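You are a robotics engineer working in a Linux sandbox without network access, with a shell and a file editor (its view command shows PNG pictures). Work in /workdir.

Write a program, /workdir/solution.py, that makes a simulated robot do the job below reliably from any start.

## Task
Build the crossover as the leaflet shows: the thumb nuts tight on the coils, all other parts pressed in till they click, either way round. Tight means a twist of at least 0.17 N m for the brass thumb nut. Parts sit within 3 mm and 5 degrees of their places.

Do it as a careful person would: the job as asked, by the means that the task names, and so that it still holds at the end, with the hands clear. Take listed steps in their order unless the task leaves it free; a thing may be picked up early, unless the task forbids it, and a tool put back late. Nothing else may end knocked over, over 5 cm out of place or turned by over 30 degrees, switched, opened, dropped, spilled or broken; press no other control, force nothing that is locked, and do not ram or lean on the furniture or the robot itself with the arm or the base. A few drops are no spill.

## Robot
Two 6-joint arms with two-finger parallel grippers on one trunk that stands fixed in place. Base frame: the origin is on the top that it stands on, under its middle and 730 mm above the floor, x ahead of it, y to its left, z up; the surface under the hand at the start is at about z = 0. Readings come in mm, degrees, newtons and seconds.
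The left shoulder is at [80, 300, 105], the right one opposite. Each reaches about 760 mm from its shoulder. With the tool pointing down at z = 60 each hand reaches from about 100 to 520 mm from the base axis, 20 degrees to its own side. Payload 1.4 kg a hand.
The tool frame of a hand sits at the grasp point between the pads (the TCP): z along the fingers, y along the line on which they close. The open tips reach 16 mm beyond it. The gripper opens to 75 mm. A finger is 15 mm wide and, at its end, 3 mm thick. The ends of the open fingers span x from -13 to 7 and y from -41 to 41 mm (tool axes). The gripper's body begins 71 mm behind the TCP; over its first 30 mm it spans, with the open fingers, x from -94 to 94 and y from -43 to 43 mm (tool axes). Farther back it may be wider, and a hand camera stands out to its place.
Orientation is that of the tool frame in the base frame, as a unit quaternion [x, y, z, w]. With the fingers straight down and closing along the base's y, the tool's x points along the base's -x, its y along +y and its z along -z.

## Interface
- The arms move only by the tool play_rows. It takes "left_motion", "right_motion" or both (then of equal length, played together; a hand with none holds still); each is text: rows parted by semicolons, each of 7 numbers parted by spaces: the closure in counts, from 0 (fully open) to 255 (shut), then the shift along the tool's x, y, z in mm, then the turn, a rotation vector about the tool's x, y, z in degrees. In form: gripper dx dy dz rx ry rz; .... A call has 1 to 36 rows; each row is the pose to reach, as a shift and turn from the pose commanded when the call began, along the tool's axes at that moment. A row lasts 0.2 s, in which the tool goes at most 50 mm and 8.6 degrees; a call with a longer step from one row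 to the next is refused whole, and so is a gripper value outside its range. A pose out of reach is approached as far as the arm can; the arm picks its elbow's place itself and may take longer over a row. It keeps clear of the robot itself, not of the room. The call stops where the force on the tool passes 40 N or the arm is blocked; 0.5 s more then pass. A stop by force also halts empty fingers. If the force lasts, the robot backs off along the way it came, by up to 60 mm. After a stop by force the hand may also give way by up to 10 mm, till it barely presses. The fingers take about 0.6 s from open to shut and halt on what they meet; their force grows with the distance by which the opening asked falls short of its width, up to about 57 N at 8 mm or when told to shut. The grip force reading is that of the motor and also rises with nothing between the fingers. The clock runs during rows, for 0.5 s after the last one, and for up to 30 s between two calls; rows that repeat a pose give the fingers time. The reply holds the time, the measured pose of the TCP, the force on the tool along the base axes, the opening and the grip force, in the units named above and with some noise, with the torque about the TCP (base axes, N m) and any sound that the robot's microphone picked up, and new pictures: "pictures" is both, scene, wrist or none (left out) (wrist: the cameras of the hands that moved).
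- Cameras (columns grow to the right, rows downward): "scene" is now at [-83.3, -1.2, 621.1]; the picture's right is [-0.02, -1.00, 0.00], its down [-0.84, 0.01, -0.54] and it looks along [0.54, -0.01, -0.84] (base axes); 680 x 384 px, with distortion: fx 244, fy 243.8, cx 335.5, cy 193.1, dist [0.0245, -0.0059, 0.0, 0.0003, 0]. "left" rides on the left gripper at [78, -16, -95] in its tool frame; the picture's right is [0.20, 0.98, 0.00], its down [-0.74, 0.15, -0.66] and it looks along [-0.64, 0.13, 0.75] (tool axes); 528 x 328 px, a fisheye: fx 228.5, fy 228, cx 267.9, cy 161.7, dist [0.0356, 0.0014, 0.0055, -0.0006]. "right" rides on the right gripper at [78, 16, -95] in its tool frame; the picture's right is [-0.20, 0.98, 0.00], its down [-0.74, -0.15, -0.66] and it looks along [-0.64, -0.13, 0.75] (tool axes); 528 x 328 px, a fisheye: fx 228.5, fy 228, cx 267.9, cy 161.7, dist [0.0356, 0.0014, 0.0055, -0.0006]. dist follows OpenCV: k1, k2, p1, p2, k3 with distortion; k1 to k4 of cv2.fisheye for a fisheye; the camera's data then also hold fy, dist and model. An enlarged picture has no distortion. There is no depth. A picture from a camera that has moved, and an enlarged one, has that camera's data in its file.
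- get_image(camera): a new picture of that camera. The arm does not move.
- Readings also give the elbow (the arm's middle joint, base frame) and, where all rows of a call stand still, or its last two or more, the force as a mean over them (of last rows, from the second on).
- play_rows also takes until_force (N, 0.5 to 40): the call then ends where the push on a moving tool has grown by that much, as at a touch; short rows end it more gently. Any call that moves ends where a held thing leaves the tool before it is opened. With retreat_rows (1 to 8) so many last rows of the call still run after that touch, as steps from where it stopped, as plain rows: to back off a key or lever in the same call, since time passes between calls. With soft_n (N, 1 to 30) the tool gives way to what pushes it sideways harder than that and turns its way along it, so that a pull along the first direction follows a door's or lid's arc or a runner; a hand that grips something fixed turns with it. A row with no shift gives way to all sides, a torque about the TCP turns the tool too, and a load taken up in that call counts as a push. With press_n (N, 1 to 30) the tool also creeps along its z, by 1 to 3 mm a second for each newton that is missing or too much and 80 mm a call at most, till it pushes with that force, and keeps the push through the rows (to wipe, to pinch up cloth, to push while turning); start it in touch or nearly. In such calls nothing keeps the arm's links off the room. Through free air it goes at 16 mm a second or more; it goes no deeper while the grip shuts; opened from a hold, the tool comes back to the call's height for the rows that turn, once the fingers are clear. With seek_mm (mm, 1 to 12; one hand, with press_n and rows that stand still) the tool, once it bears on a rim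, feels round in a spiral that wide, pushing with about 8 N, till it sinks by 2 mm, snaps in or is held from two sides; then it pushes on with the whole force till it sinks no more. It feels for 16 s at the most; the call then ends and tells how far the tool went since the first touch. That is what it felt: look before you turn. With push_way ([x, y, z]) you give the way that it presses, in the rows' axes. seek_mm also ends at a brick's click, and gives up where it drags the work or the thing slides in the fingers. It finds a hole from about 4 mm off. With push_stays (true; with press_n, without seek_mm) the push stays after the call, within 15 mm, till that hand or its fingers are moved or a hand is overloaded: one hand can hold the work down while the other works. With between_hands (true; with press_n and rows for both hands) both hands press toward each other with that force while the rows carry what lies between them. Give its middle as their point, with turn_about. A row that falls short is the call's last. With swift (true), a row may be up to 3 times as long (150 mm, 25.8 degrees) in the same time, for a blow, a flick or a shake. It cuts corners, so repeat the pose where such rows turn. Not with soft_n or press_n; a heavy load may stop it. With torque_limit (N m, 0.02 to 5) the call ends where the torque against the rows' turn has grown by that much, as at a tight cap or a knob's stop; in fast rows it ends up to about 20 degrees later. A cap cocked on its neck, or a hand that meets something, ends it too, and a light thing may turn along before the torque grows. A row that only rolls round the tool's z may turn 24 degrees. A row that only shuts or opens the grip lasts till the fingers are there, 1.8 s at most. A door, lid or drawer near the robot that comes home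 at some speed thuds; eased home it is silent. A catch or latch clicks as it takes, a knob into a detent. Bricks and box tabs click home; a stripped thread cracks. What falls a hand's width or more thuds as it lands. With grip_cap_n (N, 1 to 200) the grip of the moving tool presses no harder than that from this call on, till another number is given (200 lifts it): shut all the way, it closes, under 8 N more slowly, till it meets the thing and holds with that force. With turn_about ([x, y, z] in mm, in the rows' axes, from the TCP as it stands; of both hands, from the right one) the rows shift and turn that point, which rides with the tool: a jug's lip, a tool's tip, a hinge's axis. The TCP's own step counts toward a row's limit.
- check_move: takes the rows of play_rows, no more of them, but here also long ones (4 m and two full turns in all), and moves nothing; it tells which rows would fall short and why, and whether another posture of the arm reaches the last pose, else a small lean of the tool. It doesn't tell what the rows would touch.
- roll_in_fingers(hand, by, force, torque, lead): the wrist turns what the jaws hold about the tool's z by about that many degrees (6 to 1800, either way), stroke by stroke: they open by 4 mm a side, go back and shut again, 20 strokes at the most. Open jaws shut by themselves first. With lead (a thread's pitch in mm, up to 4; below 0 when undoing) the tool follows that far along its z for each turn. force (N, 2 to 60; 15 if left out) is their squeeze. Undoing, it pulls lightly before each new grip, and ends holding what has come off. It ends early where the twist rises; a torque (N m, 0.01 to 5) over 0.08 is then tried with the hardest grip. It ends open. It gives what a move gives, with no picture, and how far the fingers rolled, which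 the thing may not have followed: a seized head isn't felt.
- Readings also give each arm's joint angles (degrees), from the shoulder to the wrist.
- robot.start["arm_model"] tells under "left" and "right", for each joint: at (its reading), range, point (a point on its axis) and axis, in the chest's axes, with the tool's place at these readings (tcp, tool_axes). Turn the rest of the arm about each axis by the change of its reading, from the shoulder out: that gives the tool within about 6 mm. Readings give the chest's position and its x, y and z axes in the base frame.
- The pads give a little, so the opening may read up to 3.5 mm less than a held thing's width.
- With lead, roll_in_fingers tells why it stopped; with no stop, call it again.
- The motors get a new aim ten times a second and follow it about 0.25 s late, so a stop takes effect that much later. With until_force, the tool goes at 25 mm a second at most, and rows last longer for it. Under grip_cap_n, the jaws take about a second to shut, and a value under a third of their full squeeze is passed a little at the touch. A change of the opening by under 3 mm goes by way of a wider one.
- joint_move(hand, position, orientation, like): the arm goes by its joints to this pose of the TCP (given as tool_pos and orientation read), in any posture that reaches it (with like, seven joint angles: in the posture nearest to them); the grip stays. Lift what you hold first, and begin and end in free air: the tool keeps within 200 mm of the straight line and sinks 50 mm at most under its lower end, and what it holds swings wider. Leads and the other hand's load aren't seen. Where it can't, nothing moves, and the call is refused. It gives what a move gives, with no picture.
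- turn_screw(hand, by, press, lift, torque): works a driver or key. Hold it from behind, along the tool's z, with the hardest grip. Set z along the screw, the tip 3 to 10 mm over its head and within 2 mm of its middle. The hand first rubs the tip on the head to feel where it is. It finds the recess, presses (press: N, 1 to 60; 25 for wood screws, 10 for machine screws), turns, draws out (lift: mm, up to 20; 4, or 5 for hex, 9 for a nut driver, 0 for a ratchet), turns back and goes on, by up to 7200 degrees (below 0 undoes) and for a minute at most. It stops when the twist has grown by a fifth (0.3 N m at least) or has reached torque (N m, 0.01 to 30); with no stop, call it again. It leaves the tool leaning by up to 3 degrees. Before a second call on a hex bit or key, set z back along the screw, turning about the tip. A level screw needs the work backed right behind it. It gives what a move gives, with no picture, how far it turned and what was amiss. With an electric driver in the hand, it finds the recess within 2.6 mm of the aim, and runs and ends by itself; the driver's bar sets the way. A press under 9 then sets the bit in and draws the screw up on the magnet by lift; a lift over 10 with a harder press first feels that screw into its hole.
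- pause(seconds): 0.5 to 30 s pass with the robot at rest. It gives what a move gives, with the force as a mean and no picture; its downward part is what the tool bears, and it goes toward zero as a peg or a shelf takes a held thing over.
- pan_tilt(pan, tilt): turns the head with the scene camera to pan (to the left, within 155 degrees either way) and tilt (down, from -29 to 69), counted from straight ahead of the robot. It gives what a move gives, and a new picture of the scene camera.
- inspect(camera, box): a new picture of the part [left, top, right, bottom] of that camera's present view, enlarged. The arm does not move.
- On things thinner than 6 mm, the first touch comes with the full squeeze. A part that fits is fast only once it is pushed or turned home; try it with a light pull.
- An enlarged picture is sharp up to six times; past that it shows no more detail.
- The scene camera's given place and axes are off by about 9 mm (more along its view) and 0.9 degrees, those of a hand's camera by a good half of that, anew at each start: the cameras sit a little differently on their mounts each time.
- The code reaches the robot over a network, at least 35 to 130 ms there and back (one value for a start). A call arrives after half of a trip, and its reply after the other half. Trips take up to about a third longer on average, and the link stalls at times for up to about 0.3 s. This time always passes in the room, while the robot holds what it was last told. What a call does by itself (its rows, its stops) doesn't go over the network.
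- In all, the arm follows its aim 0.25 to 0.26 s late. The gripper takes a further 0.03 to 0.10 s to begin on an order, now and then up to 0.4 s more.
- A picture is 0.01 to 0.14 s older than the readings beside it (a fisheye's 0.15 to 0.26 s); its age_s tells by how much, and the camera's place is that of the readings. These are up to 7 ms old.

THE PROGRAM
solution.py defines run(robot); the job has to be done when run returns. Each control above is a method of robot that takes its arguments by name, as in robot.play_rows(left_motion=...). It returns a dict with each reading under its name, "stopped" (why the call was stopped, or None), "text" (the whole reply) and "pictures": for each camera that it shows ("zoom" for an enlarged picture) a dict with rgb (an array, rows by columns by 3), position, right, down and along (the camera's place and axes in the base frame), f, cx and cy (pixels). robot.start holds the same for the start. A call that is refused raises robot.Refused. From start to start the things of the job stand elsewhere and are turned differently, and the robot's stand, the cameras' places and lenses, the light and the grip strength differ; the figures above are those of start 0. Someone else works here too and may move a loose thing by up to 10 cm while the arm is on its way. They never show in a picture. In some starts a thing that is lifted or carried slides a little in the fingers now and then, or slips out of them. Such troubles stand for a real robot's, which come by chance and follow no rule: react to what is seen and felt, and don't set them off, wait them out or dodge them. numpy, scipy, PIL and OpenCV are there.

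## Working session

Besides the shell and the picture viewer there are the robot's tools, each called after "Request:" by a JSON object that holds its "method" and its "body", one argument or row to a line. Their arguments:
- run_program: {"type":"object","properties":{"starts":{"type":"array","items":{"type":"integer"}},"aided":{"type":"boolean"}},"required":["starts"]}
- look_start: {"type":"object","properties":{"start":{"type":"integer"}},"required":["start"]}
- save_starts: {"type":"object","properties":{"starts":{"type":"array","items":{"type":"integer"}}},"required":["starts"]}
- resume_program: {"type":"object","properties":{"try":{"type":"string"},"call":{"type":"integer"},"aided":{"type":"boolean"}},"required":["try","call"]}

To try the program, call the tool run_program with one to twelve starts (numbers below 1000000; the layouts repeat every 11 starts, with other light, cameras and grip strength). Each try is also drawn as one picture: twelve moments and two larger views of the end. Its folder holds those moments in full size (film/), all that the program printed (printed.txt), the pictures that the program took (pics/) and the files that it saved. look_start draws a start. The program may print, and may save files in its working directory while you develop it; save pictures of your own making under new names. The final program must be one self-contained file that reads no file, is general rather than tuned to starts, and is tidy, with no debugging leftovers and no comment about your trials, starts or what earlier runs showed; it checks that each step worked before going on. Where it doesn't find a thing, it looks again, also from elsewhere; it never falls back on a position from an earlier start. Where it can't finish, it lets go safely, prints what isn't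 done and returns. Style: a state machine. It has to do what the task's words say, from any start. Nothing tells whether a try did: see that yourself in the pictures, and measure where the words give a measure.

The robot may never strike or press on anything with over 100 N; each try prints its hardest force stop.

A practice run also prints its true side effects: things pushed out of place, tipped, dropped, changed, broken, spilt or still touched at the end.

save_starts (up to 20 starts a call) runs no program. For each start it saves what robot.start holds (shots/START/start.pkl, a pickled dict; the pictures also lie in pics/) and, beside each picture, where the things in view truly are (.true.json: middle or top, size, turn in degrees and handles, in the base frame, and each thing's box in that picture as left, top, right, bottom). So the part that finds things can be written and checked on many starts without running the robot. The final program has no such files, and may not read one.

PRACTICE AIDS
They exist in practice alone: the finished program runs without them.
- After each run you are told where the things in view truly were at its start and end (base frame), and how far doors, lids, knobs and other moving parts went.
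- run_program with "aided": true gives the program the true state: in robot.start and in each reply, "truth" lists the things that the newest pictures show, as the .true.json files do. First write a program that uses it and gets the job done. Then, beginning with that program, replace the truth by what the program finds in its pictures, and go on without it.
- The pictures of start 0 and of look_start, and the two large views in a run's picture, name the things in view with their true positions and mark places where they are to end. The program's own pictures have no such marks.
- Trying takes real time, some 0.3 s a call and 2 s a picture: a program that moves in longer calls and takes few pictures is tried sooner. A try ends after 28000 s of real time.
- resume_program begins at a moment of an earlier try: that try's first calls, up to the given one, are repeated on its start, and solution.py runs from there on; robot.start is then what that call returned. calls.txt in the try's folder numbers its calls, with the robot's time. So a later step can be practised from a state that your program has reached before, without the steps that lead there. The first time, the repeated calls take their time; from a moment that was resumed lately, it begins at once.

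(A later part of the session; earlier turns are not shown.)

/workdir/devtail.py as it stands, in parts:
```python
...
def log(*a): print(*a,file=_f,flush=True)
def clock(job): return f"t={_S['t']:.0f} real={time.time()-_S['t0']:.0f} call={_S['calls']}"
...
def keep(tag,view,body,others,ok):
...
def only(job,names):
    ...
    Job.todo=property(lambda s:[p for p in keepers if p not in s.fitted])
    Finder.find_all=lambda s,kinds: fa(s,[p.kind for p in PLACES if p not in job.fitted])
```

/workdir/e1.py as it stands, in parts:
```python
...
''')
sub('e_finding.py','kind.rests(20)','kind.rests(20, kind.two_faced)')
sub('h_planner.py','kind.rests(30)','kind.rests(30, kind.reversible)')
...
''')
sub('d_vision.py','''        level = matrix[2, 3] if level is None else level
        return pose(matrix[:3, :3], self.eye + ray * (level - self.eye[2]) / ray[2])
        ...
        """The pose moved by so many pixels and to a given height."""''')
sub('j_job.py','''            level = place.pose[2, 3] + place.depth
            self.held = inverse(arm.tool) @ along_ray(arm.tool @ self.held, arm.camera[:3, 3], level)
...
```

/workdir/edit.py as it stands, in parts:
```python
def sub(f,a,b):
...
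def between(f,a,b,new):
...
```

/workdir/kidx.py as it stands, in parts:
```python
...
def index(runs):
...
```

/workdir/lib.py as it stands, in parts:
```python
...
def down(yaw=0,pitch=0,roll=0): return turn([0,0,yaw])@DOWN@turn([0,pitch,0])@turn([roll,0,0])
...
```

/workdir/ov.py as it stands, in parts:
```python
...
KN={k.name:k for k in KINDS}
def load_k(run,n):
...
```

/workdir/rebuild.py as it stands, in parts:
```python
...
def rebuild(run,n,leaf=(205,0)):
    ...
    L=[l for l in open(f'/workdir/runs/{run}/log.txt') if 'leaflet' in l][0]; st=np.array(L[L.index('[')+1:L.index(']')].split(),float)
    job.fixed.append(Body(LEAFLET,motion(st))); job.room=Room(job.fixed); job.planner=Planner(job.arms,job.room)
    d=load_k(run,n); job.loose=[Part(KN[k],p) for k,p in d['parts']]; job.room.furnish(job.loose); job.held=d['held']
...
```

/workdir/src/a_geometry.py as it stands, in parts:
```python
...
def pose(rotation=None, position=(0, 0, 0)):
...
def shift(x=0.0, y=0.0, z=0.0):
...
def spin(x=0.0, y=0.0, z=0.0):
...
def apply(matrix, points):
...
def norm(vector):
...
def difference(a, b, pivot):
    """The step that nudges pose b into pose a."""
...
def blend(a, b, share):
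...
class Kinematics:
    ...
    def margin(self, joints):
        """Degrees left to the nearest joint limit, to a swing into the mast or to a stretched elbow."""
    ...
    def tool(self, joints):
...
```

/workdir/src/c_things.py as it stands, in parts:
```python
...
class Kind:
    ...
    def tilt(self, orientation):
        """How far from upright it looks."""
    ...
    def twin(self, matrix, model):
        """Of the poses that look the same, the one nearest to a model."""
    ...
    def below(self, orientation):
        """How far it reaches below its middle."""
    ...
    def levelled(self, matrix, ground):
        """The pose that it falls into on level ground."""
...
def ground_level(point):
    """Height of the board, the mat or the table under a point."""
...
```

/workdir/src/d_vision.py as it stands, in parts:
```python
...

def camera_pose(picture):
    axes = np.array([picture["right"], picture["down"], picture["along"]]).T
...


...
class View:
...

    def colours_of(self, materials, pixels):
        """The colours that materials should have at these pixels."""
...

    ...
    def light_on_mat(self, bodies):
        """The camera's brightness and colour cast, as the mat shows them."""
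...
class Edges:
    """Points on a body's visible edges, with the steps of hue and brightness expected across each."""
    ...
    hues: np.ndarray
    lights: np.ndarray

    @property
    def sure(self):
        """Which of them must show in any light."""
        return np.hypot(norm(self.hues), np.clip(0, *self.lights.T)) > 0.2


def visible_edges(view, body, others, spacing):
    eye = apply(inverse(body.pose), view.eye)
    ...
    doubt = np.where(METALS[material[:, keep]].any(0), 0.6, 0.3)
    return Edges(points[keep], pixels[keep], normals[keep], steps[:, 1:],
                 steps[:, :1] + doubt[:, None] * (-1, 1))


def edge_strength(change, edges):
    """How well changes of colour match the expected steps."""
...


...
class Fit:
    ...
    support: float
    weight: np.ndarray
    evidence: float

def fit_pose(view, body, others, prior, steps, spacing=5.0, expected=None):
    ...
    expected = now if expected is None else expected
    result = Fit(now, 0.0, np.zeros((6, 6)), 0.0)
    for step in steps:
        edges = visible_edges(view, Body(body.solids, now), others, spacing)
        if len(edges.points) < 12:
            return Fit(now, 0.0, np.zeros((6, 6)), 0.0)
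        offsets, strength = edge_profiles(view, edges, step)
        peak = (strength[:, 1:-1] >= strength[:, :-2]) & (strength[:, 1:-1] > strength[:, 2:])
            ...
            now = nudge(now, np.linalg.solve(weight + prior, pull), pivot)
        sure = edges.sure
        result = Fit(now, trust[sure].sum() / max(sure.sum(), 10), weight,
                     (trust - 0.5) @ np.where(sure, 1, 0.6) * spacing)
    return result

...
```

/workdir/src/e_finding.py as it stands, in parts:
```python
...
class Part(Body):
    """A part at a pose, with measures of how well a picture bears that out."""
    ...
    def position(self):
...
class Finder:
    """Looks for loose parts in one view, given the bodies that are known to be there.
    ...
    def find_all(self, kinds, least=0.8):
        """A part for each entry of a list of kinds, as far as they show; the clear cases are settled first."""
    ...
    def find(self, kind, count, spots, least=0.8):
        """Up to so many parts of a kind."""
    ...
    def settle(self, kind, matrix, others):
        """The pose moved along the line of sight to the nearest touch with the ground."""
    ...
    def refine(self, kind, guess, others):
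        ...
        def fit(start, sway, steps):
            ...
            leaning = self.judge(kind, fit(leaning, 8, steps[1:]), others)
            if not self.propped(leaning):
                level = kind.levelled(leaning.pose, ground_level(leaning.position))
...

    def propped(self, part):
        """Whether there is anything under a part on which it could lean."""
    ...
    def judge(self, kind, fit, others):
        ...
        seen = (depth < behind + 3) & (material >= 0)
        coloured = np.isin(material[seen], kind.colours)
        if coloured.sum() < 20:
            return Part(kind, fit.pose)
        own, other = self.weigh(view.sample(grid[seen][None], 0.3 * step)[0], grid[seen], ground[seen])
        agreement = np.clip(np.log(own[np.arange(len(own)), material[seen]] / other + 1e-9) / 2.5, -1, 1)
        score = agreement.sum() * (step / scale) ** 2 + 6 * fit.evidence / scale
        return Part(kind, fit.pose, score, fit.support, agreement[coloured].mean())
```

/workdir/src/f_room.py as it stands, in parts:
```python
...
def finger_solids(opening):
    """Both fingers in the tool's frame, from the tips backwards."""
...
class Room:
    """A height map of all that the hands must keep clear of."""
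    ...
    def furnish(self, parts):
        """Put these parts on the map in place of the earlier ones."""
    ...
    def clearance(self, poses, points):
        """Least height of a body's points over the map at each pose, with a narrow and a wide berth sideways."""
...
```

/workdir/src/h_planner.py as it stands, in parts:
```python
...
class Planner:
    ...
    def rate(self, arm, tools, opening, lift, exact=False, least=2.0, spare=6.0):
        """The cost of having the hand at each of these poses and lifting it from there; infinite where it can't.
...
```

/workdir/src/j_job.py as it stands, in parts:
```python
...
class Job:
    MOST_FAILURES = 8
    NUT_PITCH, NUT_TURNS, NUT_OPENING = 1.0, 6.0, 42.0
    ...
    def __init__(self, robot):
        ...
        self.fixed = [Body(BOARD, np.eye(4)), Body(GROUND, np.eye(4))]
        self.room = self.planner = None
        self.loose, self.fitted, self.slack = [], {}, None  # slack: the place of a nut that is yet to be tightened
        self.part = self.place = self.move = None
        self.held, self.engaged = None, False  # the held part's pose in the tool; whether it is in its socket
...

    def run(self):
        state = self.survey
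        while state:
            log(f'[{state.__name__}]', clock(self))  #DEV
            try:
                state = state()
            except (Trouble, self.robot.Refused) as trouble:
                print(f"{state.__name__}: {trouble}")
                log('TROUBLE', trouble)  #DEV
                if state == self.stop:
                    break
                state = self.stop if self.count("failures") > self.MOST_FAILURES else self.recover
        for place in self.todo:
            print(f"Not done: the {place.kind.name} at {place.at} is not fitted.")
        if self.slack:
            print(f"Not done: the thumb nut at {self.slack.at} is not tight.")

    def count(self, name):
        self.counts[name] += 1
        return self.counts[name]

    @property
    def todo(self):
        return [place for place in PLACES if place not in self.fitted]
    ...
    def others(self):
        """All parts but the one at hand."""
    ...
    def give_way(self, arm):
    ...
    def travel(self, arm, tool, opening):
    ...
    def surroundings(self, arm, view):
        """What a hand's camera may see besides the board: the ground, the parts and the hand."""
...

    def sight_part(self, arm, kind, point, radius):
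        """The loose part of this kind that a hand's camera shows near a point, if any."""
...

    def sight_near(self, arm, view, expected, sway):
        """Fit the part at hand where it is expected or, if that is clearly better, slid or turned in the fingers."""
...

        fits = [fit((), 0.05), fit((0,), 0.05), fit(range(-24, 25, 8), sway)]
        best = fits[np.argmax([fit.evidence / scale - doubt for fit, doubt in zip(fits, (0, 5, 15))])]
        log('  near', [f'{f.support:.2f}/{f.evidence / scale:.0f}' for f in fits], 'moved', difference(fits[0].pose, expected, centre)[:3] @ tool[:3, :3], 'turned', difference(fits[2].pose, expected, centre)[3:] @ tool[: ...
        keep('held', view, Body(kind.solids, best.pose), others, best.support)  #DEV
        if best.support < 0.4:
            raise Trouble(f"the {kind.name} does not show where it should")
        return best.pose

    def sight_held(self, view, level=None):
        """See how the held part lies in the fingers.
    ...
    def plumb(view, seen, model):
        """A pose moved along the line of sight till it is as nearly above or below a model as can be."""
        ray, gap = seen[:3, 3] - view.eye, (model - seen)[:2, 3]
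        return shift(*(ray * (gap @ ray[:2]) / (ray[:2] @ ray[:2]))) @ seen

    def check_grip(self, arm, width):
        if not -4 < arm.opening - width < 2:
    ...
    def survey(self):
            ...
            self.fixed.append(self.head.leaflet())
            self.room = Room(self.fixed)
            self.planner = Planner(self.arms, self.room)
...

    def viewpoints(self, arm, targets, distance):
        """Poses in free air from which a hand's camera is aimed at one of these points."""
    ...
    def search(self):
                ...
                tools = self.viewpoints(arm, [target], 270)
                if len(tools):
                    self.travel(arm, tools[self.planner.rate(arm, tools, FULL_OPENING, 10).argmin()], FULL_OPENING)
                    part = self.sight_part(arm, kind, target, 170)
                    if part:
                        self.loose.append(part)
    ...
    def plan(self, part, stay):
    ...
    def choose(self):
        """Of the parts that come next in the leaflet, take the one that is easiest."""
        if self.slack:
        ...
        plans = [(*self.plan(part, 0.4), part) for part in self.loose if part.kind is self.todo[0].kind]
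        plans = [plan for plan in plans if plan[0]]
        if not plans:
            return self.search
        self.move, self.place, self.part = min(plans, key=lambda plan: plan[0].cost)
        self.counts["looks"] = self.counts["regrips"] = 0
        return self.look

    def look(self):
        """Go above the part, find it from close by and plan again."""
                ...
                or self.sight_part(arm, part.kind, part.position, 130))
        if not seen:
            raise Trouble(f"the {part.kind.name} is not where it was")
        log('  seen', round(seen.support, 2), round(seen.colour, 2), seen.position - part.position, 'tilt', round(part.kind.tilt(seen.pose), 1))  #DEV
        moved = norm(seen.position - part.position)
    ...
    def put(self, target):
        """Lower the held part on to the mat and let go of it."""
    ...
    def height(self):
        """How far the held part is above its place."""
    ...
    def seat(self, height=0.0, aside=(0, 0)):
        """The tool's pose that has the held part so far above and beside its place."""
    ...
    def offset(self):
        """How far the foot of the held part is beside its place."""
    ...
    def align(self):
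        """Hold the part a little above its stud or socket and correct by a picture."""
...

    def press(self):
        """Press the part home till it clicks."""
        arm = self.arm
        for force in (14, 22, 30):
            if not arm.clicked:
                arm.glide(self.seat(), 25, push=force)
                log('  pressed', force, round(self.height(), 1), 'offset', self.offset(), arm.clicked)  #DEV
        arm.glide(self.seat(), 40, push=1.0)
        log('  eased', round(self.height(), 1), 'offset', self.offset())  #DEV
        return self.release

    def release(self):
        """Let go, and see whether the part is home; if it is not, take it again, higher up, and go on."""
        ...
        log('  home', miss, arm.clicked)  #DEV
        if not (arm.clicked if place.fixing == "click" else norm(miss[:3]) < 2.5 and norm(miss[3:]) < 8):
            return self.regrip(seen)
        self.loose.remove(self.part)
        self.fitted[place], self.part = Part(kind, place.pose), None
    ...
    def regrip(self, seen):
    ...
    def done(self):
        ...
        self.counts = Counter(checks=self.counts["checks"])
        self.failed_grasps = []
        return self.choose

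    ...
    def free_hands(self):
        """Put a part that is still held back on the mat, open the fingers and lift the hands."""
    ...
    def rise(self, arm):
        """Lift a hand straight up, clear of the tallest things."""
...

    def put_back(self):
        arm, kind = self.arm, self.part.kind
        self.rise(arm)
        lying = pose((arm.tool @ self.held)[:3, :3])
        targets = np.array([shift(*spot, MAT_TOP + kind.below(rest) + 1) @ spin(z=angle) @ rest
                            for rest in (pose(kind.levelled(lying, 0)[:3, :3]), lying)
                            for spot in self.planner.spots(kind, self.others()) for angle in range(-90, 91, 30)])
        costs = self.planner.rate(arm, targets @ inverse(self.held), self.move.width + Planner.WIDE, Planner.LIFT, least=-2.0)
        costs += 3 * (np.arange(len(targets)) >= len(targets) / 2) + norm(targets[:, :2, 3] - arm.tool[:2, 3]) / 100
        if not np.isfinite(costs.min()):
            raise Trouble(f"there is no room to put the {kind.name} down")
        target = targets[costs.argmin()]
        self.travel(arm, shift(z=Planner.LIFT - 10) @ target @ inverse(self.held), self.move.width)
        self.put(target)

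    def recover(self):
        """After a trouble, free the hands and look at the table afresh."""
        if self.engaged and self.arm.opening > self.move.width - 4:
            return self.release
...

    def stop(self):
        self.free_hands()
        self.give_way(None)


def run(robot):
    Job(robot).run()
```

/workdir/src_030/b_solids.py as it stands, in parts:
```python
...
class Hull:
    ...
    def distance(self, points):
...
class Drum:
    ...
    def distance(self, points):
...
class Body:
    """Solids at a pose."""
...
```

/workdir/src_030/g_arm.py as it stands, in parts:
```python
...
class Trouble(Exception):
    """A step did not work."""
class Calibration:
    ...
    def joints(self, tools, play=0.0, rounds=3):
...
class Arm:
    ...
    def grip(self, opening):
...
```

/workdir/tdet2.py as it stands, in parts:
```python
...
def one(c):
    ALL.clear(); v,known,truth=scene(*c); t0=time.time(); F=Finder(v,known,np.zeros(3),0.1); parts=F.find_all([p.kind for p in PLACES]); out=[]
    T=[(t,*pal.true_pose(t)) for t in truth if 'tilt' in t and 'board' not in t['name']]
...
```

```bash
cd /workdir && cat > e2.py <<'E'
from edit import *
between('e_finding.py','            if not self.propped(leaning):','    def propped','''            parts += [leaning] if self.propped(leaning) else []
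        return parts

''')
J='j_job.py'
sub(J,'''        self.room = self.planner = None
''','''        self.room = self.planner = None
        self.furniture, self.phantoms = [], []  # phantoms: parts that a closer look did not bear out
''')
between(J,'    def run(self):','    def count(','''    def run(self):
        state = self.survey
        while state:
            log(f'[{state.__name__}]', clock(self))  #DEV
            try:
                state = state()
            except (Trouble, self.robot.Refused) as trouble:
                print(f"{state.__name__}: {trouble}")
                log('TROUBLE', trouble)  #DEV
                state = self.after_trouble(state)
        for place in self.todo:
            print(f"Not done: the {place.kind.name} at {place.at} is not fitted.")
        if self.slack:
            print(f"Not done: the thumb nut at {self.slack.at} is not tight.")

    def after_trouble(self, state):
        if state == self.let_go:
            return None
        if state == self.stop:
            return self.let_go
        return self.stop if self.count("failures") > self.MOST_FAILURES else self.recover

''')
sub(J,'MOST_FAILURES = 8','MOST_FAILURES = 10')
between(J,'    def sight_part(self','    def sight_near(','''    def doubt(self, part):
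        """What speaks against a part: that it lies in the furniture, or where it was sought in vain."""
        if any(body.distance(part.position) < 15 for body in self.furniture[1:]):
            return 2.0
        return 0.25 * sum(other.kind is part.kind and norm(other.position - part.position) < 15 for other in self.phantoms)

    def sight_part(self, arm, kind, point, radius, least=0.75):
        """The loose part of this kind that a hand's camera shows near a point, if any."""
        view = arm.look(point, radius)
        scenery = [self.fixed[0], *self.surroundings(arm, view)]
        finder = Finder(view, scenery, point, 1.5)
        spots = finder.spots(kind)
        found = finder.find(kind, 1, [*spots[norm((spots - point)[:, :2]) < radius][:3], point], least)
        keep('look', view, found[0] if found else None, scenery, bool(found))  #DEV
        for part in found:
            grounded = finder.settle(kind, part.pose, self.fixed)
            log('  size cue', kind.name, (part.pose - grounded)[:3, 3])  #DEV
            part.pose = blend(grounded, part.pose, 0.6)
            return part

''')
between(J,'        fits = [fit((), 0.05)','        keep(\'held\'','''        fits = [fit((), 0.05), fit((0,), 0.05), fit(range(-24, 25, 8), sway)]
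        turned = norm(difference(fits[2].pose, expected, centre)[3:])
        if kind.round:  # its outline says little of its lean
            doubt = 18 if turned > 9 else np.inf
        else:
            doubt = -3 if 3 < turned < 12 else 15
        best = fits[np.argmax([fit.evidence / scale for fit in fits] - np.array([0, 5, doubt]))]
        log('  near', [f'{f.support:.2f}/{f.evidence / scale:.0f}' for f in fits], 'moved', difference(fits[0].pose, expected, centre)[:3] @ tool[:3, :3], 'turned', difference(fits[2].pose, expected, centre)[3:] @ tool[:3, :3], 'SLID' * (best is fits[1]) + 'TURNED' * (best is fits[2]))  #DEV
''')
between(J,'''        ray, gap = seen[:3, 3] - view.eye''','    def check_grip','''        ray, gap = seen[:3, 3] - view.eye, (model - seen)[:3, 3]
        weighted = ray * (1, 1, 0.01)
        return shift(*(ray * (gap @ weighted) / (ray @ weighted))) @ seen

''')
between(J,'''            self.room = Room(self.fixed)''','    def viewpoints','''            self.furniture = [Body(FURNITURE, np.eye(4)), Body(TRUNK, self.head.base)]
            self.room = Room(self.fixed + self.furniture)
            self.planner = Planner(self.arms, self.room)
        finder = Finder(view, [*self.fixed, *self.fitted.values()], np.zeros(3), 0.1, self.doubt)
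        found = finder.find_all([place.kind for place in self.todo], 0.8 - 0.06 * self.counts["searches"])
        for part, earlier in itertools.product(found, self.loose):
            if part.kind is earlier.kind and norm(part.position - earlier.position) < 20:
                part.pose = part.kind.twin(part.pose, earlier.pose)
        self.loose = found
        log('  found', len(self.loose), 'of', len(self.todo), [(p.kind.name, p.position.round().tolist()) for p in self.loose])  #DEV
        keep('scene', view, None, [], True)  #DEV
        self.room.furnish(self.others())
        return self.calibrate

''')
sub(J,'''                if len(tools):
                    self.travel(''','''                if len(tools):
                    arm.closure = 0.0
                    self.travel(''')
sub(J,'''                    part = self.sight_part(arm, kind, target, 170)
''','''                    part = self.sight_part(arm, kind, target, 170, 0.85)
''')
sub(J,'''        self.move, self.place, self.part = min(plans, key=lambda plan: plan[0].cost)
''','''        self.move, self.place, self.part = min(
            plans, key=lambda plan: (ground_level(plan[2].position) < BOARD_TOP, plan[0].cost))
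''')
sub(J,'''        """Of the parts that come next in the leaflet, take the one that is easiest."""''','''        """Of the parts that come next in the leaflet, take one that lies on the board or else the easiest."""''')
sub(J,'''        if not seen:
            raise''','''        if not seen:
            self.phantoms.append(part)
            raise''')
between(J,'    def press(self):','    def release(','''    def press(self):
        """Press the part home till it clicks."""
        arm = self.arm
        for force in (14, 22, 30) if self.counts["regrips"] else (14, 22):
            if not arm.clicked:
                arm.glide(self.seat(), 25, push=force)
                log('  pressed', force, round(self.height(), 1), 'offset', self.offset(), arm.clicked)  #DEV
        arm.glide(self.seat(), 40, push=1.0)
        log('  eased', round(self.height(), 1), 'offset', self.offset())  #DEV
        return self.release

''')
sub(J,'''        if not (arm.clicked if place.fixing == "click" else norm(miss[:3]) < 2.5 and norm(miss[3:]) < 8):
            return self.regrip(seen)
''','''        home = norm(miss[:3]) < 2.5 and norm(miss[3:]) < 8
        if home and place.fixing == "click" and kind.two_faced and not arm.clicked and self.counts["regrips"]:
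            print(f"The {kind.name} lies in its place but does not click, so it is taken to be upside down.")
            self.part.pose = expected @ spin(x=180)
            self.rise(arm)
            return self.choose
        if not (arm.clicked if place.fixing == "click" else home):
            return self.regrip(seen)
''')
sub(J,'''        self.failed_grasps = []
        return self.choose''','''        self.failed_grasps, self.phantoms = [], []
        return self.choose''')
between(J,'    def put_back(self):','    def recover(','''    def put_back(self):
        """Lay the held part on the mat: flat if that can be, else as it is held or with the hand upright."""
        arm, kind = self.arm, self.part.kind
        self.rise(arm)
        lying = pose((arm.tool @ self.held)[:3, :3])
        rests = pose(kind.levelled(lying, 0)[:3, :3]), lying, pose(align(arm.tool[:3, 2], -Z)) @ lying
        for rest, drop in itertools.product(rests, (1, 8)):
            targets = np.array([shift(*spot, MAT_TOP + kind.below(rest) + drop) @ spin(z=angle) @ rest
                                for spot in self.planner.spots(kind, self.others()) for angle in range(0, 360, 30)])
            tools = targets @ inverse(self.held)
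            costs = self.planner.rate(arm, tools, self.move.width + Planner.WIDE, Planner.LIFT, least=0.0)
            costs += np.nan_to_num(np.abs(arm.calibration.joints(tools) - arm.joints).max(-1)) / 40
            if np.isfinite(costs.min()):
                self.travel(arm, shift(z=Planner.LIFT - 10) @ tools[costs.argmin()], self.move.width)
                return self.put(targets[costs.argmin()])
        raise Trouble(f"there is no room to put the {kind.name} down")

''')
between(J,'    def stop(self):','def run(robot)','''    def stop(self):
        """End with the hands empty and clear of the work."""
        self.free_hands()
        self.give_way(None)

    def let_go(self):
        """Open the fingers, low over the table, where nothing better has worked."""
        for arm in self.arms:
            if arm.closure > 250:
                if self.held is not None and not self.engaged:
                    points = np.vstack([arm.points(FULL_OPENING), apply(self.held, self.part.kind.points)])
                    drop = self.room.clearance(arm.tool[None], points)[1, 0] - 3
                    drops = [drop for drop in np.linspace(drop, 0, 8) if arm.margin(shift(z=-drop) @ arm.tool) > 1]
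                    arm.glide(shift(z=-max(drops, default=0)) @ arm.tool, 60)
                arm.grip(arm.opening + Planner.WIDE)
                self.rise(arm)


''')
E
python e2.py && sed -i 's/Finder.find_all=lambda s,kinds: fa(s,\[p.kind for p in PLACES if p not in job.fitted\])/Finder.find_all=lambda s,kinds,least=0.8: fa(s,[p.kind for p in PLACES if p not in job.fitted],least)/' devtail.py && python - <<'E'
s=open('/workdir/tdet2.py').read()
s=s.replace("F=Finder(v,known,np.zeros(3),0.1)","F=Finder(v,known,np.zeros(3),0.1,lambda p:2.0*(Body(TRUNK,shift(-357,-65,-22.1)).distance(p.position)<15))")
open('/workdir/tdet2.py','w').write(s)
s=open('/workdir/rebuild.py').read()
s=s.replace("job.room=Room(job.fixed)","job.furniture=[Body(FURNITURE,np.eye(4)),Body(TRUNK,C[0][3])]; job.room=Room(job.fixed+job.furniture)")
open('/workdir/rebuild.py','w').write(s)
E
export OMP_NUM_THREADS=1; time python tdet2.py 2>&1 | cut -c1-130
```

```text
start107/1 17s n=15 tried 16 minq 1.15 false large c@-4,291:0.52/0.17
      thumb nut [-176.  -26.  -12.] e 5 tilt 9/27 dy 0 0.82/0.97
start107/2 20s n=15 tried 20 minq 1.07 false large c@-4,292:0.17/0.18 resisto@-263,351:0.24/0.70
start121/1 17s n=15 tried 17 minq 1.10 false large c@-155,150:0.50/0.23 medium @-165,238:0.38/0.03
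start121/2 23s n=15 tried 20 minq 1.12 false large c@-149,153:0.83/0.21 large c@-149,153:0.83/0.21
start122/1 19s n=15 tried 22 minq 0.93 false medium @-188,62:0.48/0.22
start122/2 22s n=15 tried 18 minq 1.03 false medium @-187,62:0.79/0.20 resisto@-253,286:0.16/0.62
      terminal block [-109. -336.   -2.] e 2 tilt 0/180 dy -0 0.94/0.83
start129/1 16s n=15 tried 16 minq 1.15 false large c@-3,292:0.46/0.17
start129/2 22s n=15 tried 24 minq 1.15 false resisto@-248,358:0.87/0.75!! resisto@208,300:0.51/0.64
    MISSED resistor [ 211. -257.  -14.] rank 0 d 9 0.83/0.98 e 1
start130/1 15s n=15 tried 17 minq 1.08 false large c@132,220:0.63/0.27 large c@-147,194:0.31/-0.22
start130/2 16s n=15 tried 16 minq 1.10 false medium @-140,187:0.85/0.02
start138/1 15s n=15 tried 16 minq 1.15 false large c@91,328:0.60/0.20
start138/2 15s n=15 tried 17 minq 1.09 false resisto@-255,283:0.00/0.43 resisto@-255,283:0.00/0.43
      terminal block [-217. -284.  -13.] e 2 tilt 0/180 dy 0 0.93/0.75
start139/1 14s n=15 tried 25 minq 0.94 false large c@123,67:0.66/0.18
start139/2 24s n=15 tried 37 minq 0.84 false large c@123,67:0.72/0.22 large c@141,192:0.33/-0.23
      black capacitor [-199. -138.   -8.] e 4 tilt 0/0 dy 0 0.49/0.69
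start140/1 14s n=15 tried 16 minq 1.09 false large c@-3,292:0.53/0.17
start140/2 19s n=15 tried 19 minq 0.95 false large c@-2,292:0.24/0.19
start142/1 14s n=15 tried 17 minq 1.04 false large c@130,276:0.63/0.22
start142/2 16s n=15 tried 16 minq 1.03 false 
      resistor [-170. -118.   -5.] e 2 tilt 25/9 dy -1 0.76/0.99
start146/1 15s n=15 tried 18 minq 1.03 false large c@-152,298:0.42/0.17 medium @94,259:0.60/0.07
start146/2 17s n=15 tried 17 minq 0.93 false large c@-150,299:0.91/0.13
start147/1 14s n=15 tried 16 minq 1.22 false medium @-151,248:0.47/0.00
start147/2 18s n=15 tried 17 minq 1.19 false large c@-143,244:0.30/-0.26 medium @-149,248:0.70/0.07
start155/1 14s n=15 tried 18 minq 0.85 false medium @-187,63:0.44/0.24 large c@-185,65:0.34/-0.19
      thumb nut [176. 367. -12.] e 15 tilt 9/0 dy 0 0.77/0.70
      fuse [ 161. -329.   -1.] e 1 tilt 0/0 dy -1 0.69/0.32
start155/2 21s n=14 tried 20 minq 1.12 false medium @-187,61:0.91/0.17 large c@-187,63:0.36/-0.16
    MISSED fuse [ 161. -329.   -1.] rank 0 d 9 0.64/0.28 e 1
_start10/1 13s n=15 tried 16 minq 1.12 false large c@129,274:0.64/0.20
5_start6/1 12s n=15 tried 15 minq 1.09 false 
5_start7/1 12s n=15 tried 16 minq 1.09 false large c@123,67:0.63/0.21
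      fuse [-183. -259.  -18.] e 13 tilt 90/90 dy 0 0.75/0.85
5_start8/1 26s n=14 tried 29 minq 0.90 false large c@-3,292:0.60/0.19 resisto@84,-388:0.07/0.36
    MISSED fuse [ 192. -330.  -18.] rank 0 d 21 0.39/-0.26 e 1
mos/11 11s n=15 tried 17 minq 1.21 false large c@-152,153:0.61/0.24 medium @-162,242:0.17/0.01
mos/12 13s n=15 tried 16 minq 1.07 false medium @-187,62:0.40/0.22
mos/13 17s n=15 tried 22 minq 1.02 false resisto@217,281:0.51/0.73 large c@-108,228:0.13/-0.22
mos/14 15s n=15 tried 17 minq 1.15 false large c@-151,299:0.46/0.11 medium @94,259:0.62/0.05
mos/15 14s n=15 tried 16 minq 1.12 false medium @-146,249:0.40/0.11
mos/16 14s n=15 tried 17 minq 1.14 false large c@-147,4:0.42/0.24 resisto@-252,-436:0.76/0.92
mos/17 12s n=15 tried 17 minq 1.13 false resisto@-255,-427:0.49/1.00 resisto@-255,-427:0.49/1.00
mos/18 14s n=15 tried 24 minq 0.95 false large c@123,67:0.65/0.19 black c@-230,-382:0.47/0.95
mos/19 14s n=15 tried 18 minq 1.03 false large c@-4,292:0.51/0.18 resisto@62,-363:0.33/-0.21
mos/20 11s n=15 tried 17 minq 1.18 false large c@132,221:0.71/0.31 large c@-148,192:0.29/-0.22
mos/21 11s n=15 tried 16 minq 1.13 false large c@129,276:0.60/0.20
real	5m24.934s
user	10m12.324s
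sys	0m10.120s
```

```bash
cd /workdir && export OMP_NUM_THREADS=1; cat tshow.py; grep -n -e TROUBLE -e found runs/025_start8/log.txt | cut -c1-150
```

```text
from tdet2 import *
TP=pickle.load(open('v/trueparts.pkl','rb'))
def show(r,n,name,idx=0):
    c=(r if 'start' in r or r=='mos' else '029_start'+r,n); v,known,t=scene(*c); F=Finder(v,known,np.zeros(3),.1); k=KN[name]; P=[p for kk,p,s in TP[c] if kk==name][idx]
    oth=near(v,known,P[:3,3],2*k.bound); f=fit_pose(v,Body(k.solids,P),oth,information((8,8,.1),(.1,.1,20)),np.maximum(v.scale(P[:3,3])*np.array([.9,.55,.3]),.8),.08*k.bound*v.scale(P[:3,3])); q=F.judge(k,f,oth)
    cc=v.project(P[:3,3]); R=int((k.bound+8)*v.scale(P[:3,3])); x0,y0=(cc-R).astype(int); z=300/(2*R)
    im=cv2.resize(np.ascontiguousarray(v.rgb[y0:y0+2*R,x0:x0+2*R,::-1]),(300,300),interpolation=cv2.INTER_CUBIC); a=im.copy()
    e=visible_edges(v,Body(k.solids,f.pose),oth,1.5); o,st=edge_profiles(v,e,.8); s=st[:,10:15].max(1)
    for p,su,ss in zip(e.pixels,e.sure,s): cv2.circle(a,tuple(((p-(x0,y0)+.5)*z).astype(int).tolist()),2,((0,255,0) if ss>.1 else (0,0,255)) if su else (255,200,0),-1)
    g=pixel_grid((x0,y0),(x0+2*R,y0+2*R),1); G=g.reshape(-1,2); rays=v.rays(G); dep,_,mat,_=cast([Body(k.solids,f.pose)],v.eye,rays); gr=cast(oth,v.eye,rays)[2]; col=v.sample(g,.5).reshape(-1,3); own,other=F.weigh(col,G,gr)
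    m=np.where(mat>=0,mat,k.colours[0]); ag=np.clip(np.log(own[np.arange(len(m)),m]/other+1e-9)/2.5,-1,1).reshape(g.shape[:2]); b=cv2.resize(np.dstack([0*ag,np.maximum(ag,0),np.maximum(-ag,0)])*255,(300,300),interpolation=0).astype(np.uint8)
    cv2.putText(b,f'{r}/{n} {q.support:.2f}/{q.colour:.2f}',(3,14),0,.5,(255,255,255),1)
    print(r,name,'light',v.light,'median',np.median(col[mat==k.colours[0]],0),'model',SHADES[k.colours[0]].round(2).tolist().__repr__()[:0],SHADES[k.colours[0]].ravel())
    return np.vstack([im,a,b])
if __name__=='__main__':
    mont([show(*a) for a in eval(sys.argv[1])],7,'v/m.png')
4:  found 13 of 15 [('medium coil', [0.0, 295.0, 2.0]), ('yellow capacitor', [70.0, -394.0, 0.0]), ('blue capacitor', [-112.0, -346.0, 9.0]), ('small 
462:  found 6 of 8 [('yellow capacitor', [70.0, -394.0, 0.0]), ('blue capacitor', [-112.0, -346.0, 9.0]), ('red capacitor', [118.0, -182.0, 6.0]), ('b
468:  found 6 of 8 [('yellow capacitor', [69.0, -394.0, 2.0]), ('blue capacitor', [-112.0, -346.0, 9.0]), ('red capacitor', [118.0, -182.0, 6.0]), ('b
488:  found 6 of 8 [('yellow capacitor', [70.0, -392.0, 2.0]), ('blue capacitor', [-111.0, -346.0, 9.0]), ('red capacitor', [118.0, -181.0, 6.0]), ('b
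494:  found 6 of 8 [('yellow capacitor', [70.0, -393.0, 0.0]), ('blue capacitor', [-113.0, -346.0, 9.0]), ('red capacitor', [118.0, -182.0, 6.0]), ('b
```

```bash
cd /workdir && export OMP_NUM_THREADS=1; python tshow.py "[('025_start8',1,'fuse'),('107',1,'fuse'),('140',2,'fuse'),('155',2,'fuse'),('155',1,'fuse')]" | cut -c1-200
```

```text
025_start8 fuse light [-0.01  0.09  0.06] median [5.43 0.47 0.  ] model  [ 4.36  2.1   0.08  4.64  2.63  0.3   5.31  0.84 -0.04]
107 fuse light [-0.05  0.11  0.04] median [ 5.35  0.76 -0.08] model  [ 4.36  2.1   0.08  4.64  2.63  0.3   5.31  0.84 -0.04]
140 fuse light [0.09 0.02 0.04] median [ 5.21  0.84 -0.07] model  [ 4.36  2.1   0.08  4.64  2.63  0.3   5.31  0.84 -0.04]
155 fuse light [0.   0.37 0.07] median [4.64 1.66 0.06] model  [ 4.36  2.1   0.08  4.64  2.63  0.3   5.31  0.84 -0.04]
155 fuse light [0.   0.36 0.07] median [4.62 1.9  0.05] model  [ 4.36  2.1   0.08  4.64  2.63  0.3   5.31  0.84 -0.04]
```

View /workdir/v/m.png

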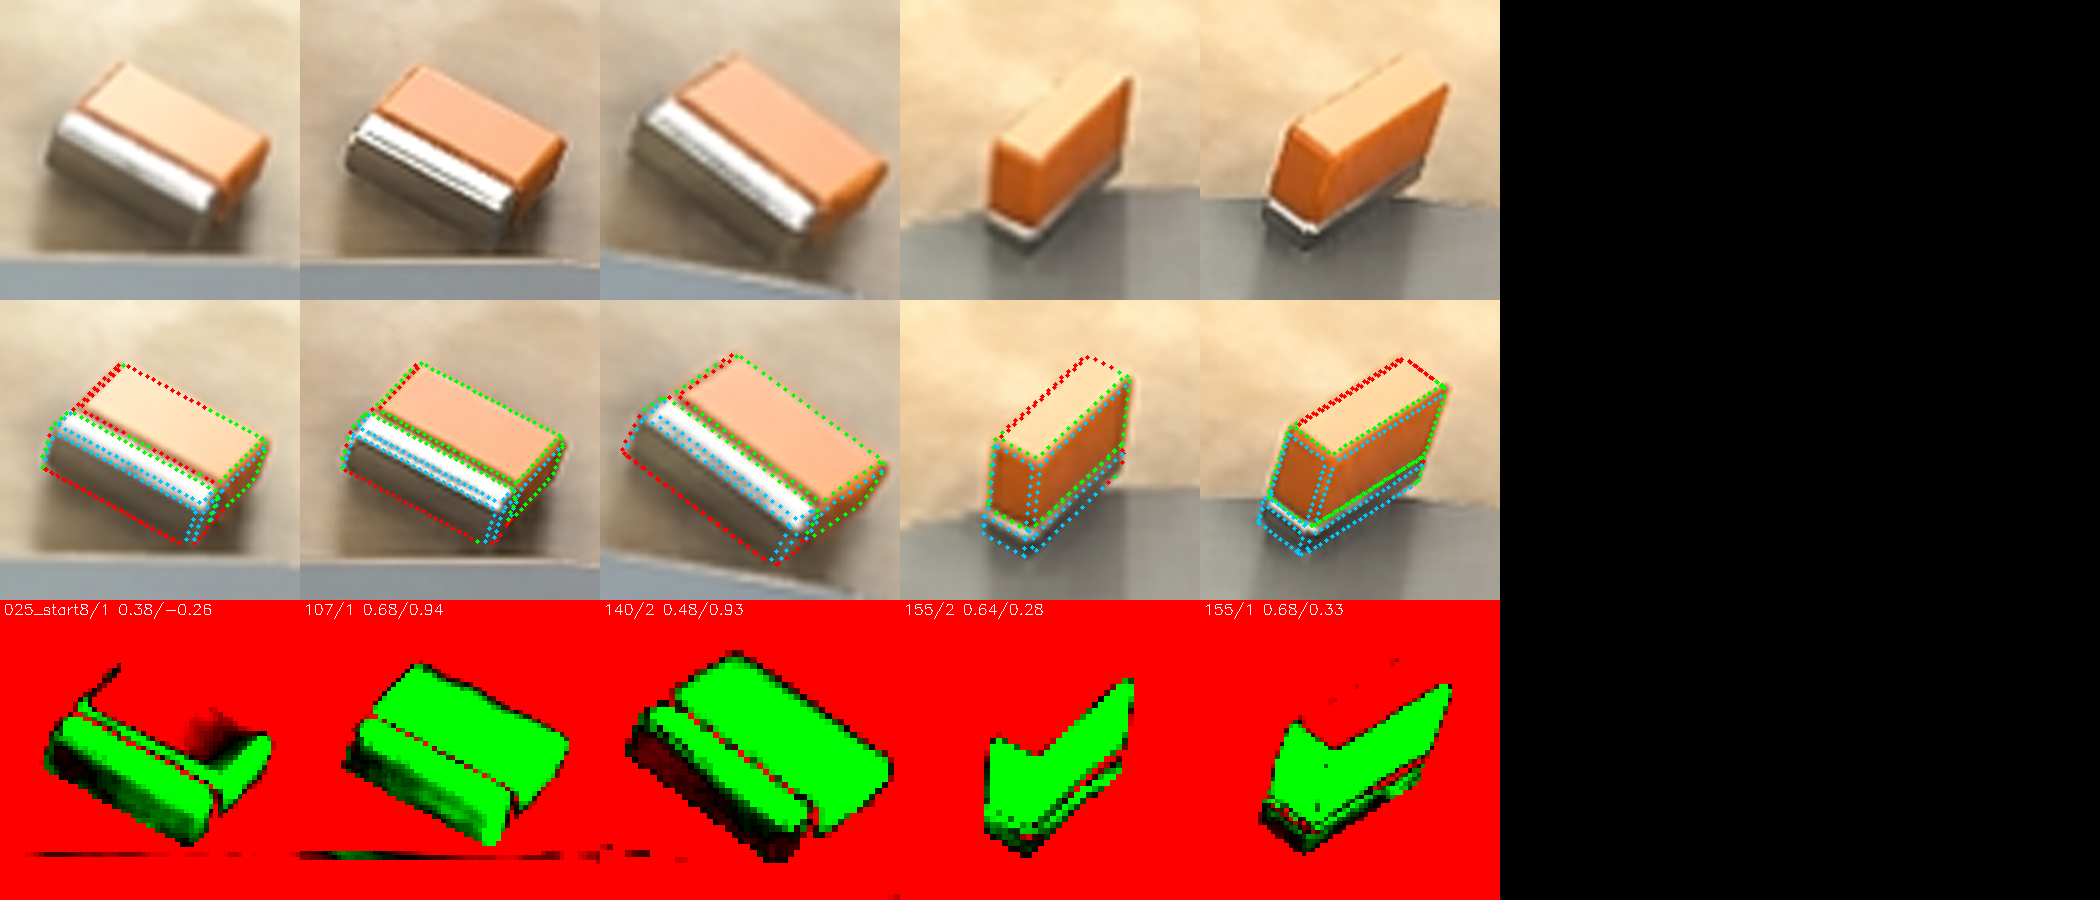

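```bash
cd /workdir && cat > e3.py <<'E'
from edit import *
V='d_vision.py'
sub(V,'''    def colours_of(self, materials, pixels):''','''    def exposure(self, pixels):
        """The brightest channel at these pixels, from 0 to 1."""
        columns, rows = np.clip(pixels, 0, self.size - 1).round().astype(int).T
        return self.rgb[rows, columns].max(-1) / 255

    def colours_of(self, materials, pixels):''')
between(V,'''    lights: np.ndarray

    @property''','def visible_edges','''    lights: np.ndarray
    sure: np.ndarray  # which of them must show in any light


''')
between(V,'''    return Edges(points[keep]''','def edge_strength','''    hues, lights = steps[:, 1:], steps[:, :1] + doubt[:, None] * (-1, 1)
    dim, bright = np.sort([view.exposure((pixels + side * normals)[keep]) for side in (-2, 2)], axis=0)
    sure = (np.hypot(norm(hues), np.clip(0, *lights.T)) > 0.2) & ((bright < OVEREXPOSED) | (dim < 0.78))
    return Edges(points[keep], pixels[keep], normals[keep], hues, lights, sure)


''')
sub(V,'''def camera_pose(picture):''','''OVEREXPOSED = 0.97


def camera_pose(picture):''')
sub(V,'''        sure = edges.sure
        result = Fit(now, trust[sure].sum() / max(sure.sum(), 10), weight,
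                     (trust - 0.5) @ np.where(sure, 1, 0.6) * spacing)
''','''        result = Fit(now, trust[edges.sure].sum() / max(edges.sure.sum(), 10),
                     (trust - 0.5) @ np.where(edges.sure, 1, 0.6) * spacing)
''')
sub(V,'''    weight: np.ndarray
''','')
sub(V,'''    result = Fit(now, 0.0, np.zeros((6, 6)), 0.0)
''','''    result = Fit(now, 0.0, 0.0)
''')
sub(V,'''            return Fit(now, 0.0, np.zeros((6, 6)), 0.0)
''','''            return Fit(now, 0.0, 0.0)
''')
F='e_finding.py'
sub(F,'''        coloured = np.isin(material[seen], kind.colours)
        if coloured.sum() < 20:
            return Part(kind, fit.pose)
''','''        if np.isin(material[seen], kind.colours).sum() < 20:
            return Part(kind, fit.pose)
''')
sub(F,'''        score = agreement.sum() * (step / scale) ** 2 + 6 * fit.evidence / scale
        return Part(kind, fit.pose, score, fit.support, agreement[coloured].mean())''','''        agreement = np.where(view.exposure(grid[seen]) > OVEREXPOSED, np.maximum(agreement, 0.2), agreement)
        score = agreement.sum() * (step / scale) ** 2 + 6 * fit.evidence / scale
        return Part(kind, fit.pose, score, fit.support, agreement[np.isin(material[seen], kind.colours)].mean())''')
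J='j_job.py'
sub(J,'''        plans = [plan for plan in plans if plan[0]]
        if not plans:
''','''        plans = [plan for plan in plans if plan[0]]
        if not plans:
            self.phantoms += [part for part in self.loose if part.kind is self.todo[0].kind]
''')
E
python e3.py; grep -n "\.weight" src/*.py; export OMP_NUM_THREADS=1; python tdet2.py 025_start8 155 139/2 140/2 122/1 146/2 2>&1 | cut -c1-130
cat > tlook.py <<'E'
from kidx import *
import multiprocessing as mp
RUNS=[r for r in sorted(os.listdir('runs')) if r[:3] in sys.argv[1:]]
def one(i):
    d=load_k(i['run'],i['n']); v=d['view']; k=KN[i['kind']]; b=i['body']; pt=b[:3,3]
    v.light=LIGHT[i['run'],d['arm'][0]]
    sc=[*d['fixed'],*[Part(KN[n],p) for n,p in d['parts']],Body(finger_solids(d['arm'][2])+PALM,d['tool'])]
    t=time.time(); F=Finder(v,sc,pt,1.5); sp=F.spots(k); f=F.find(k,1,[*sp[norm((sp-pt)[:,:2])<k.bound+26][:3],pt],0.3)
    if not f: return f"{i['run']} {i['n']} {k.name} NONE"
    p=f[0]; e=norm(pt-p.position); dt=abs(k.tilt(b)-k.tilt(p.pose))
    if e>2 or dt>3 or p.quality<1.0: return f"{i['run']} {i['n']} {k.name[:8]} {p.position.round(1)} old {(pt-p.position).round(1)} tilt {k.tilt(b):.0f}/{k.tilt(p.pose):.0f} q {p.support:.2f}/{p.colour:.2f} {time.time()-t:.1f}s"
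I=index(RUNS); LIGHT={}
for r in RUNS:
    L={}
    for i in [i for i in I if i['run']==r and i['tag']=='board' and i['kind'] is None][:14]:
        d=load_k(r,i['n']); L.setdefault(d['arm'][0],[]).append(d['view'].light_on_mat([*d['fixed'],*d['P'],Body(finger_solids(d['arm'][2])+PALM,d['tool'])]))
    for h in L: LIGHT[r,h]=np.median(L[h],0)
C=[i for i in I if i['tag']=='look' and i['body'] is not None and i['kind']]
print(len(C))
with mp.Pool(2) as P:
    for o in P.imap(one,C):
        if o: print(o,flush=True)
E
time python tlook.py 024 025
```

```text
start122/1 22s n=15 tried 22 minq 0.93 false medium @-188,62:0.48/0.22
start139/2 28s n=15 tried 29 minq 0.84 false large c@123,67:0.72/0.22 large c@130,191:0.26/-0.25
      black capacitor [-199. -138.   -8.] e 4 tilt 0/0 dy 0 0.49/0.69
start140/2 23s n=14 tried 20 minq 1.01 false large c@-2,292:0.24/0.20 resisto@-251,284:0.01/0.23
    MISSED fuse [ 192. -330.  -18.] rank 0 d 10 0.38/0.95 e 1
start146/2 21s n=15 tried 16 minq 1.11 false large c@-150,299:0.91/0.13
start155/1 16s n=15 tried 17 minq 1.12 false medium @-187,63:0.44/0.24 large c@-185,65:0.34/-0.19
      thumb nut [176. 367. -12.] e 15 tilt 9/0 dy 0 0.77/0.70
start155/2 21s n=15 tried 17 minq 1.12 false medium @-187,61:0.91/0.17 large c@-187,63:0.36/-0.16
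5_start8/1 20s n=13 tried 29 minq 1.14 false large c@-3,292:0.60/0.19 resisto@84,-388:0.07/0.36
    MISSED resistor [ 211. -257.  -14.] rank 1 d 10 0.37/0.93 e 1
    MISSED fuse [ 192. -330.  -18.] rank 0 d 21 0.46/0.33 e 1
104
024_start0 19 small co [-98.4 299.3  -1.3] old [-1.4  0.1  1.7] tilt 1/0 q 0.86/0.88 0.7s
024_start0 37 thumb nu [-17.6 329.3   1. ] old [ 0.4 -0.3 -2. ] tilt 2/0 q 0.70/0.79 0.9s
024_start0 76 fuse [-162.3 -295.9    1.3] old [-0.5 -0.4 -1.7] tilt 6/0 q 0.93/1.00 1.5s
024_start0 77 fuse [-161.9 -294.2    1.9] old [0.7 1.1 2.2] tilt 38/0 q 0.78/0.99 1.3s
024_start0 82 fuse [  62.3 -238.7   -0.2] old [-0.9  3.7 -5.9] tilt 3/0 q 0.93/0.98 0.9s
024_start3 16 resistor [  15.5 -266.9   -3.4] old [-3.7  2.7  5. ] tilt 3/0 q 0.96/0.96 0.5s
024_start3 40 fuse [  49.3 -216.5   -0.6] old [ 3.7 -0.8 -5.7] tilt 1/0 q 0.96/0.99 0.8s
024_start3 71 fuse [  61.3 -231.3    0.3] old [ 0.5  3.4 -4.9] tilt 2/0 q 0.95/0.98 0.8s
024_start3 76 fuse [  59.8 -225.1   -0.2] old [ 3.8 -0.7 -5.5] tilt 1/0 q 0.93/0.96 0.9s
024_start3 107 fuse [  63.  -228.8   -0.5] old [ 0.4  3.1 -4.4] tilt 2/0 q 0.97/0.98 0.8s
024_start3 115 fuse [-126.7 -211.9   -0.9] old [-0.6 -1.8 -7.6] tilt 1/0 q 0.95/0.99 1.0s
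024_start3 146 fuse [  59.7 -229.     0.3] old [-0.4 -0.6 -4.3] tilt 1/0 q 0.96/0.98 0.8s
024_start3 177 fuse [  61.2 -229.2   -0.5] old [-1.2  3.9 -5.8] tilt 2/0 q 0.96/0.99 1.2s
024_start3 208 fuse [  62.  -230.8    0.3] old [ 3.4 -0.9 -5.4] tilt 2/0 q 0.94/0.99 0.7s
024_start3 239 fuse [  61.7 -231.8    0.4] old [ 0.6  3.7 -5.6] tilt 2/0 q 0.97/0.99 0.7s
024_start5 16 resistor [  35.4 -216.6   -3.1] old [ 0.1 -1.5 -3.2] tilt 1/0 q 0.98/0.94 0.6s
024_start5 26 terminal [-179.9   74.1  -10.8] old [-3.8 -0.9  3.2] tilt 20/0 q 0.64/0.79 1.5s
024_start5 38 fuse [  89.  -297.5    0.1] old [ 3.6 -1.7 -5.3] tilt 1/0 q 0.92/0.99 1.0s
024_start5 58 black ca [-178.3 -184.7   -5.9] old [ 3.5 -2.   6.2] tilt 5/0 q 0.77/0.87 1.3s
024_start9 64 red capa [ -74.  -181.     9.5] old [ 1.4  2.  -2. ] tilt 2/0 q 0.75/0.89 1.7s
025_start10 16 large co [-143.9  302.5    4.4] old [-0.5  1.2 -1.6] tilt 0/1 q 0.96/0.94 1.2s
025_start10 117 resistor [-179.5 -118.7   -0.1] old [ 1.7 -0.2 -1.6] tilt 17/16 q 0.80/0.91 1.4s
025_start10 162 fuse [-203.8 -169.4  -10.5] old [0.5 0.1 1.8] tilt 10/0 q 0.76/1.00 1.1s
025_start6 75 thumb nu [-43.5 320.   -0.9] old [-0.7  0.4  2.1] tilt 0/0 q 0.78/0.86 0.5s
025_start7 23 large coil NONE
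025_start7 24 large co [ 92.5 275.9  -0.9] old [-0.5 -4.8  4.4] tilt 0/0 q 0.51/0.88 0.4s
025_start7 28 large co [ 63.  233.6   0.4] old [-1.8 -3.2  3. ] tilt 0/0 q 0.51/0.82 1.0s
025_start7 136 thumb nu [  8.  -48.3  14.1] old [-0.4  0.2  0.3] tilt 95/94 q 0.68/0.19 4.0s
025_start8 63 thumb nu [-176.3  -26.5  -10.5] old [ 2.4  0.5 -4.4] tilt 0/6 q 0.78/0.96 1.0s
025_start8 81 thumb nu [ 80.1 357.1  -2.5] old [-0.6  0.1  2.2] tilt 0/0 q 0.86/0.89 0.9s
real	0m57.934s
user	1m42.753s
sys	0m1.243s
```

```bash
cd /workdir && cat > e4.py <<'E'
from edit import *
V='d_vision.py'
between(V,'''    dim, bright = np.sort(''','''    return Edges(points[keep]''','''    mirrored = (material[:, keep] == MATERIALS.index("steel")).any(0) & (owner[:, keep] != 0).any(0)
    sure = np.hypot(norm(hues) * ~mirrored, np.clip(0, *lights.T)) > 0.2
''')
sub(V,'''OVEREXPOSED = 0.97


''','')
between(V,'    def exposure(self','    def colours_of(','''    def overexposed(self, pixels):
        columns, rows = pixels.round().astype(int).T
        return self.rgb[rows, columns].max(-1) > 247

''')
sub('e_finding.py','view.exposure(grid[seen]) > OVEREXPOSED','view.overexposed(grid[seen])')
E
python e4.py; export OMP_NUM_THREADS=1; python tdet2.py 025_start8 155 107/2 140/2 129/2 2>&1 | cut -c1-130; python crops.py 3 420 025_start7 23 24 28 23o 24o 28o
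```

```text
start107/2 18s n=15 tried 20 minq 1.11 false large c@-4,292:0.17/0.18 resisto@-261,349:0.15/0.75
start129/2 20s n=15 tried 24 minq 1.15 false resisto@-248,358:0.87/0.75!! resisto@208,300:0.53/0.64
    MISSED resistor [ 211. -257.  -14.] rank 0 d 9 0.95/0.98 e 1
start140/2 14s n=15 tried 16 minq 1.13 false large c@-2,292:0.24/0.20
start155/1 16s n=15 tried 17 minq 1.01 false medium @-187,63:0.44/0.24 large c@-185,65:0.34/-0.19
      thumb nut [176. 367. -12.] e 15 tilt 9/0 dy 0 0.77/0.70
start155/2 19s n=15 tried 20 minq 0.98 false medium @-187,61:0.91/0.17 large c@-187,63:0.36/-0.16
5_start8/1 17s n=13 tried 29 minq 1.14 false large c@-3,292:0.60/0.19 resisto@84,-388:0.07/0.36
    MISSED resistor [ 211. -257.  -14.] rank 1 d 10 0.31/0.93 e 1
    MISSED fuse [ 192. -330.  -18.] rank 0 d 21 0.37/0.33 e 1
```

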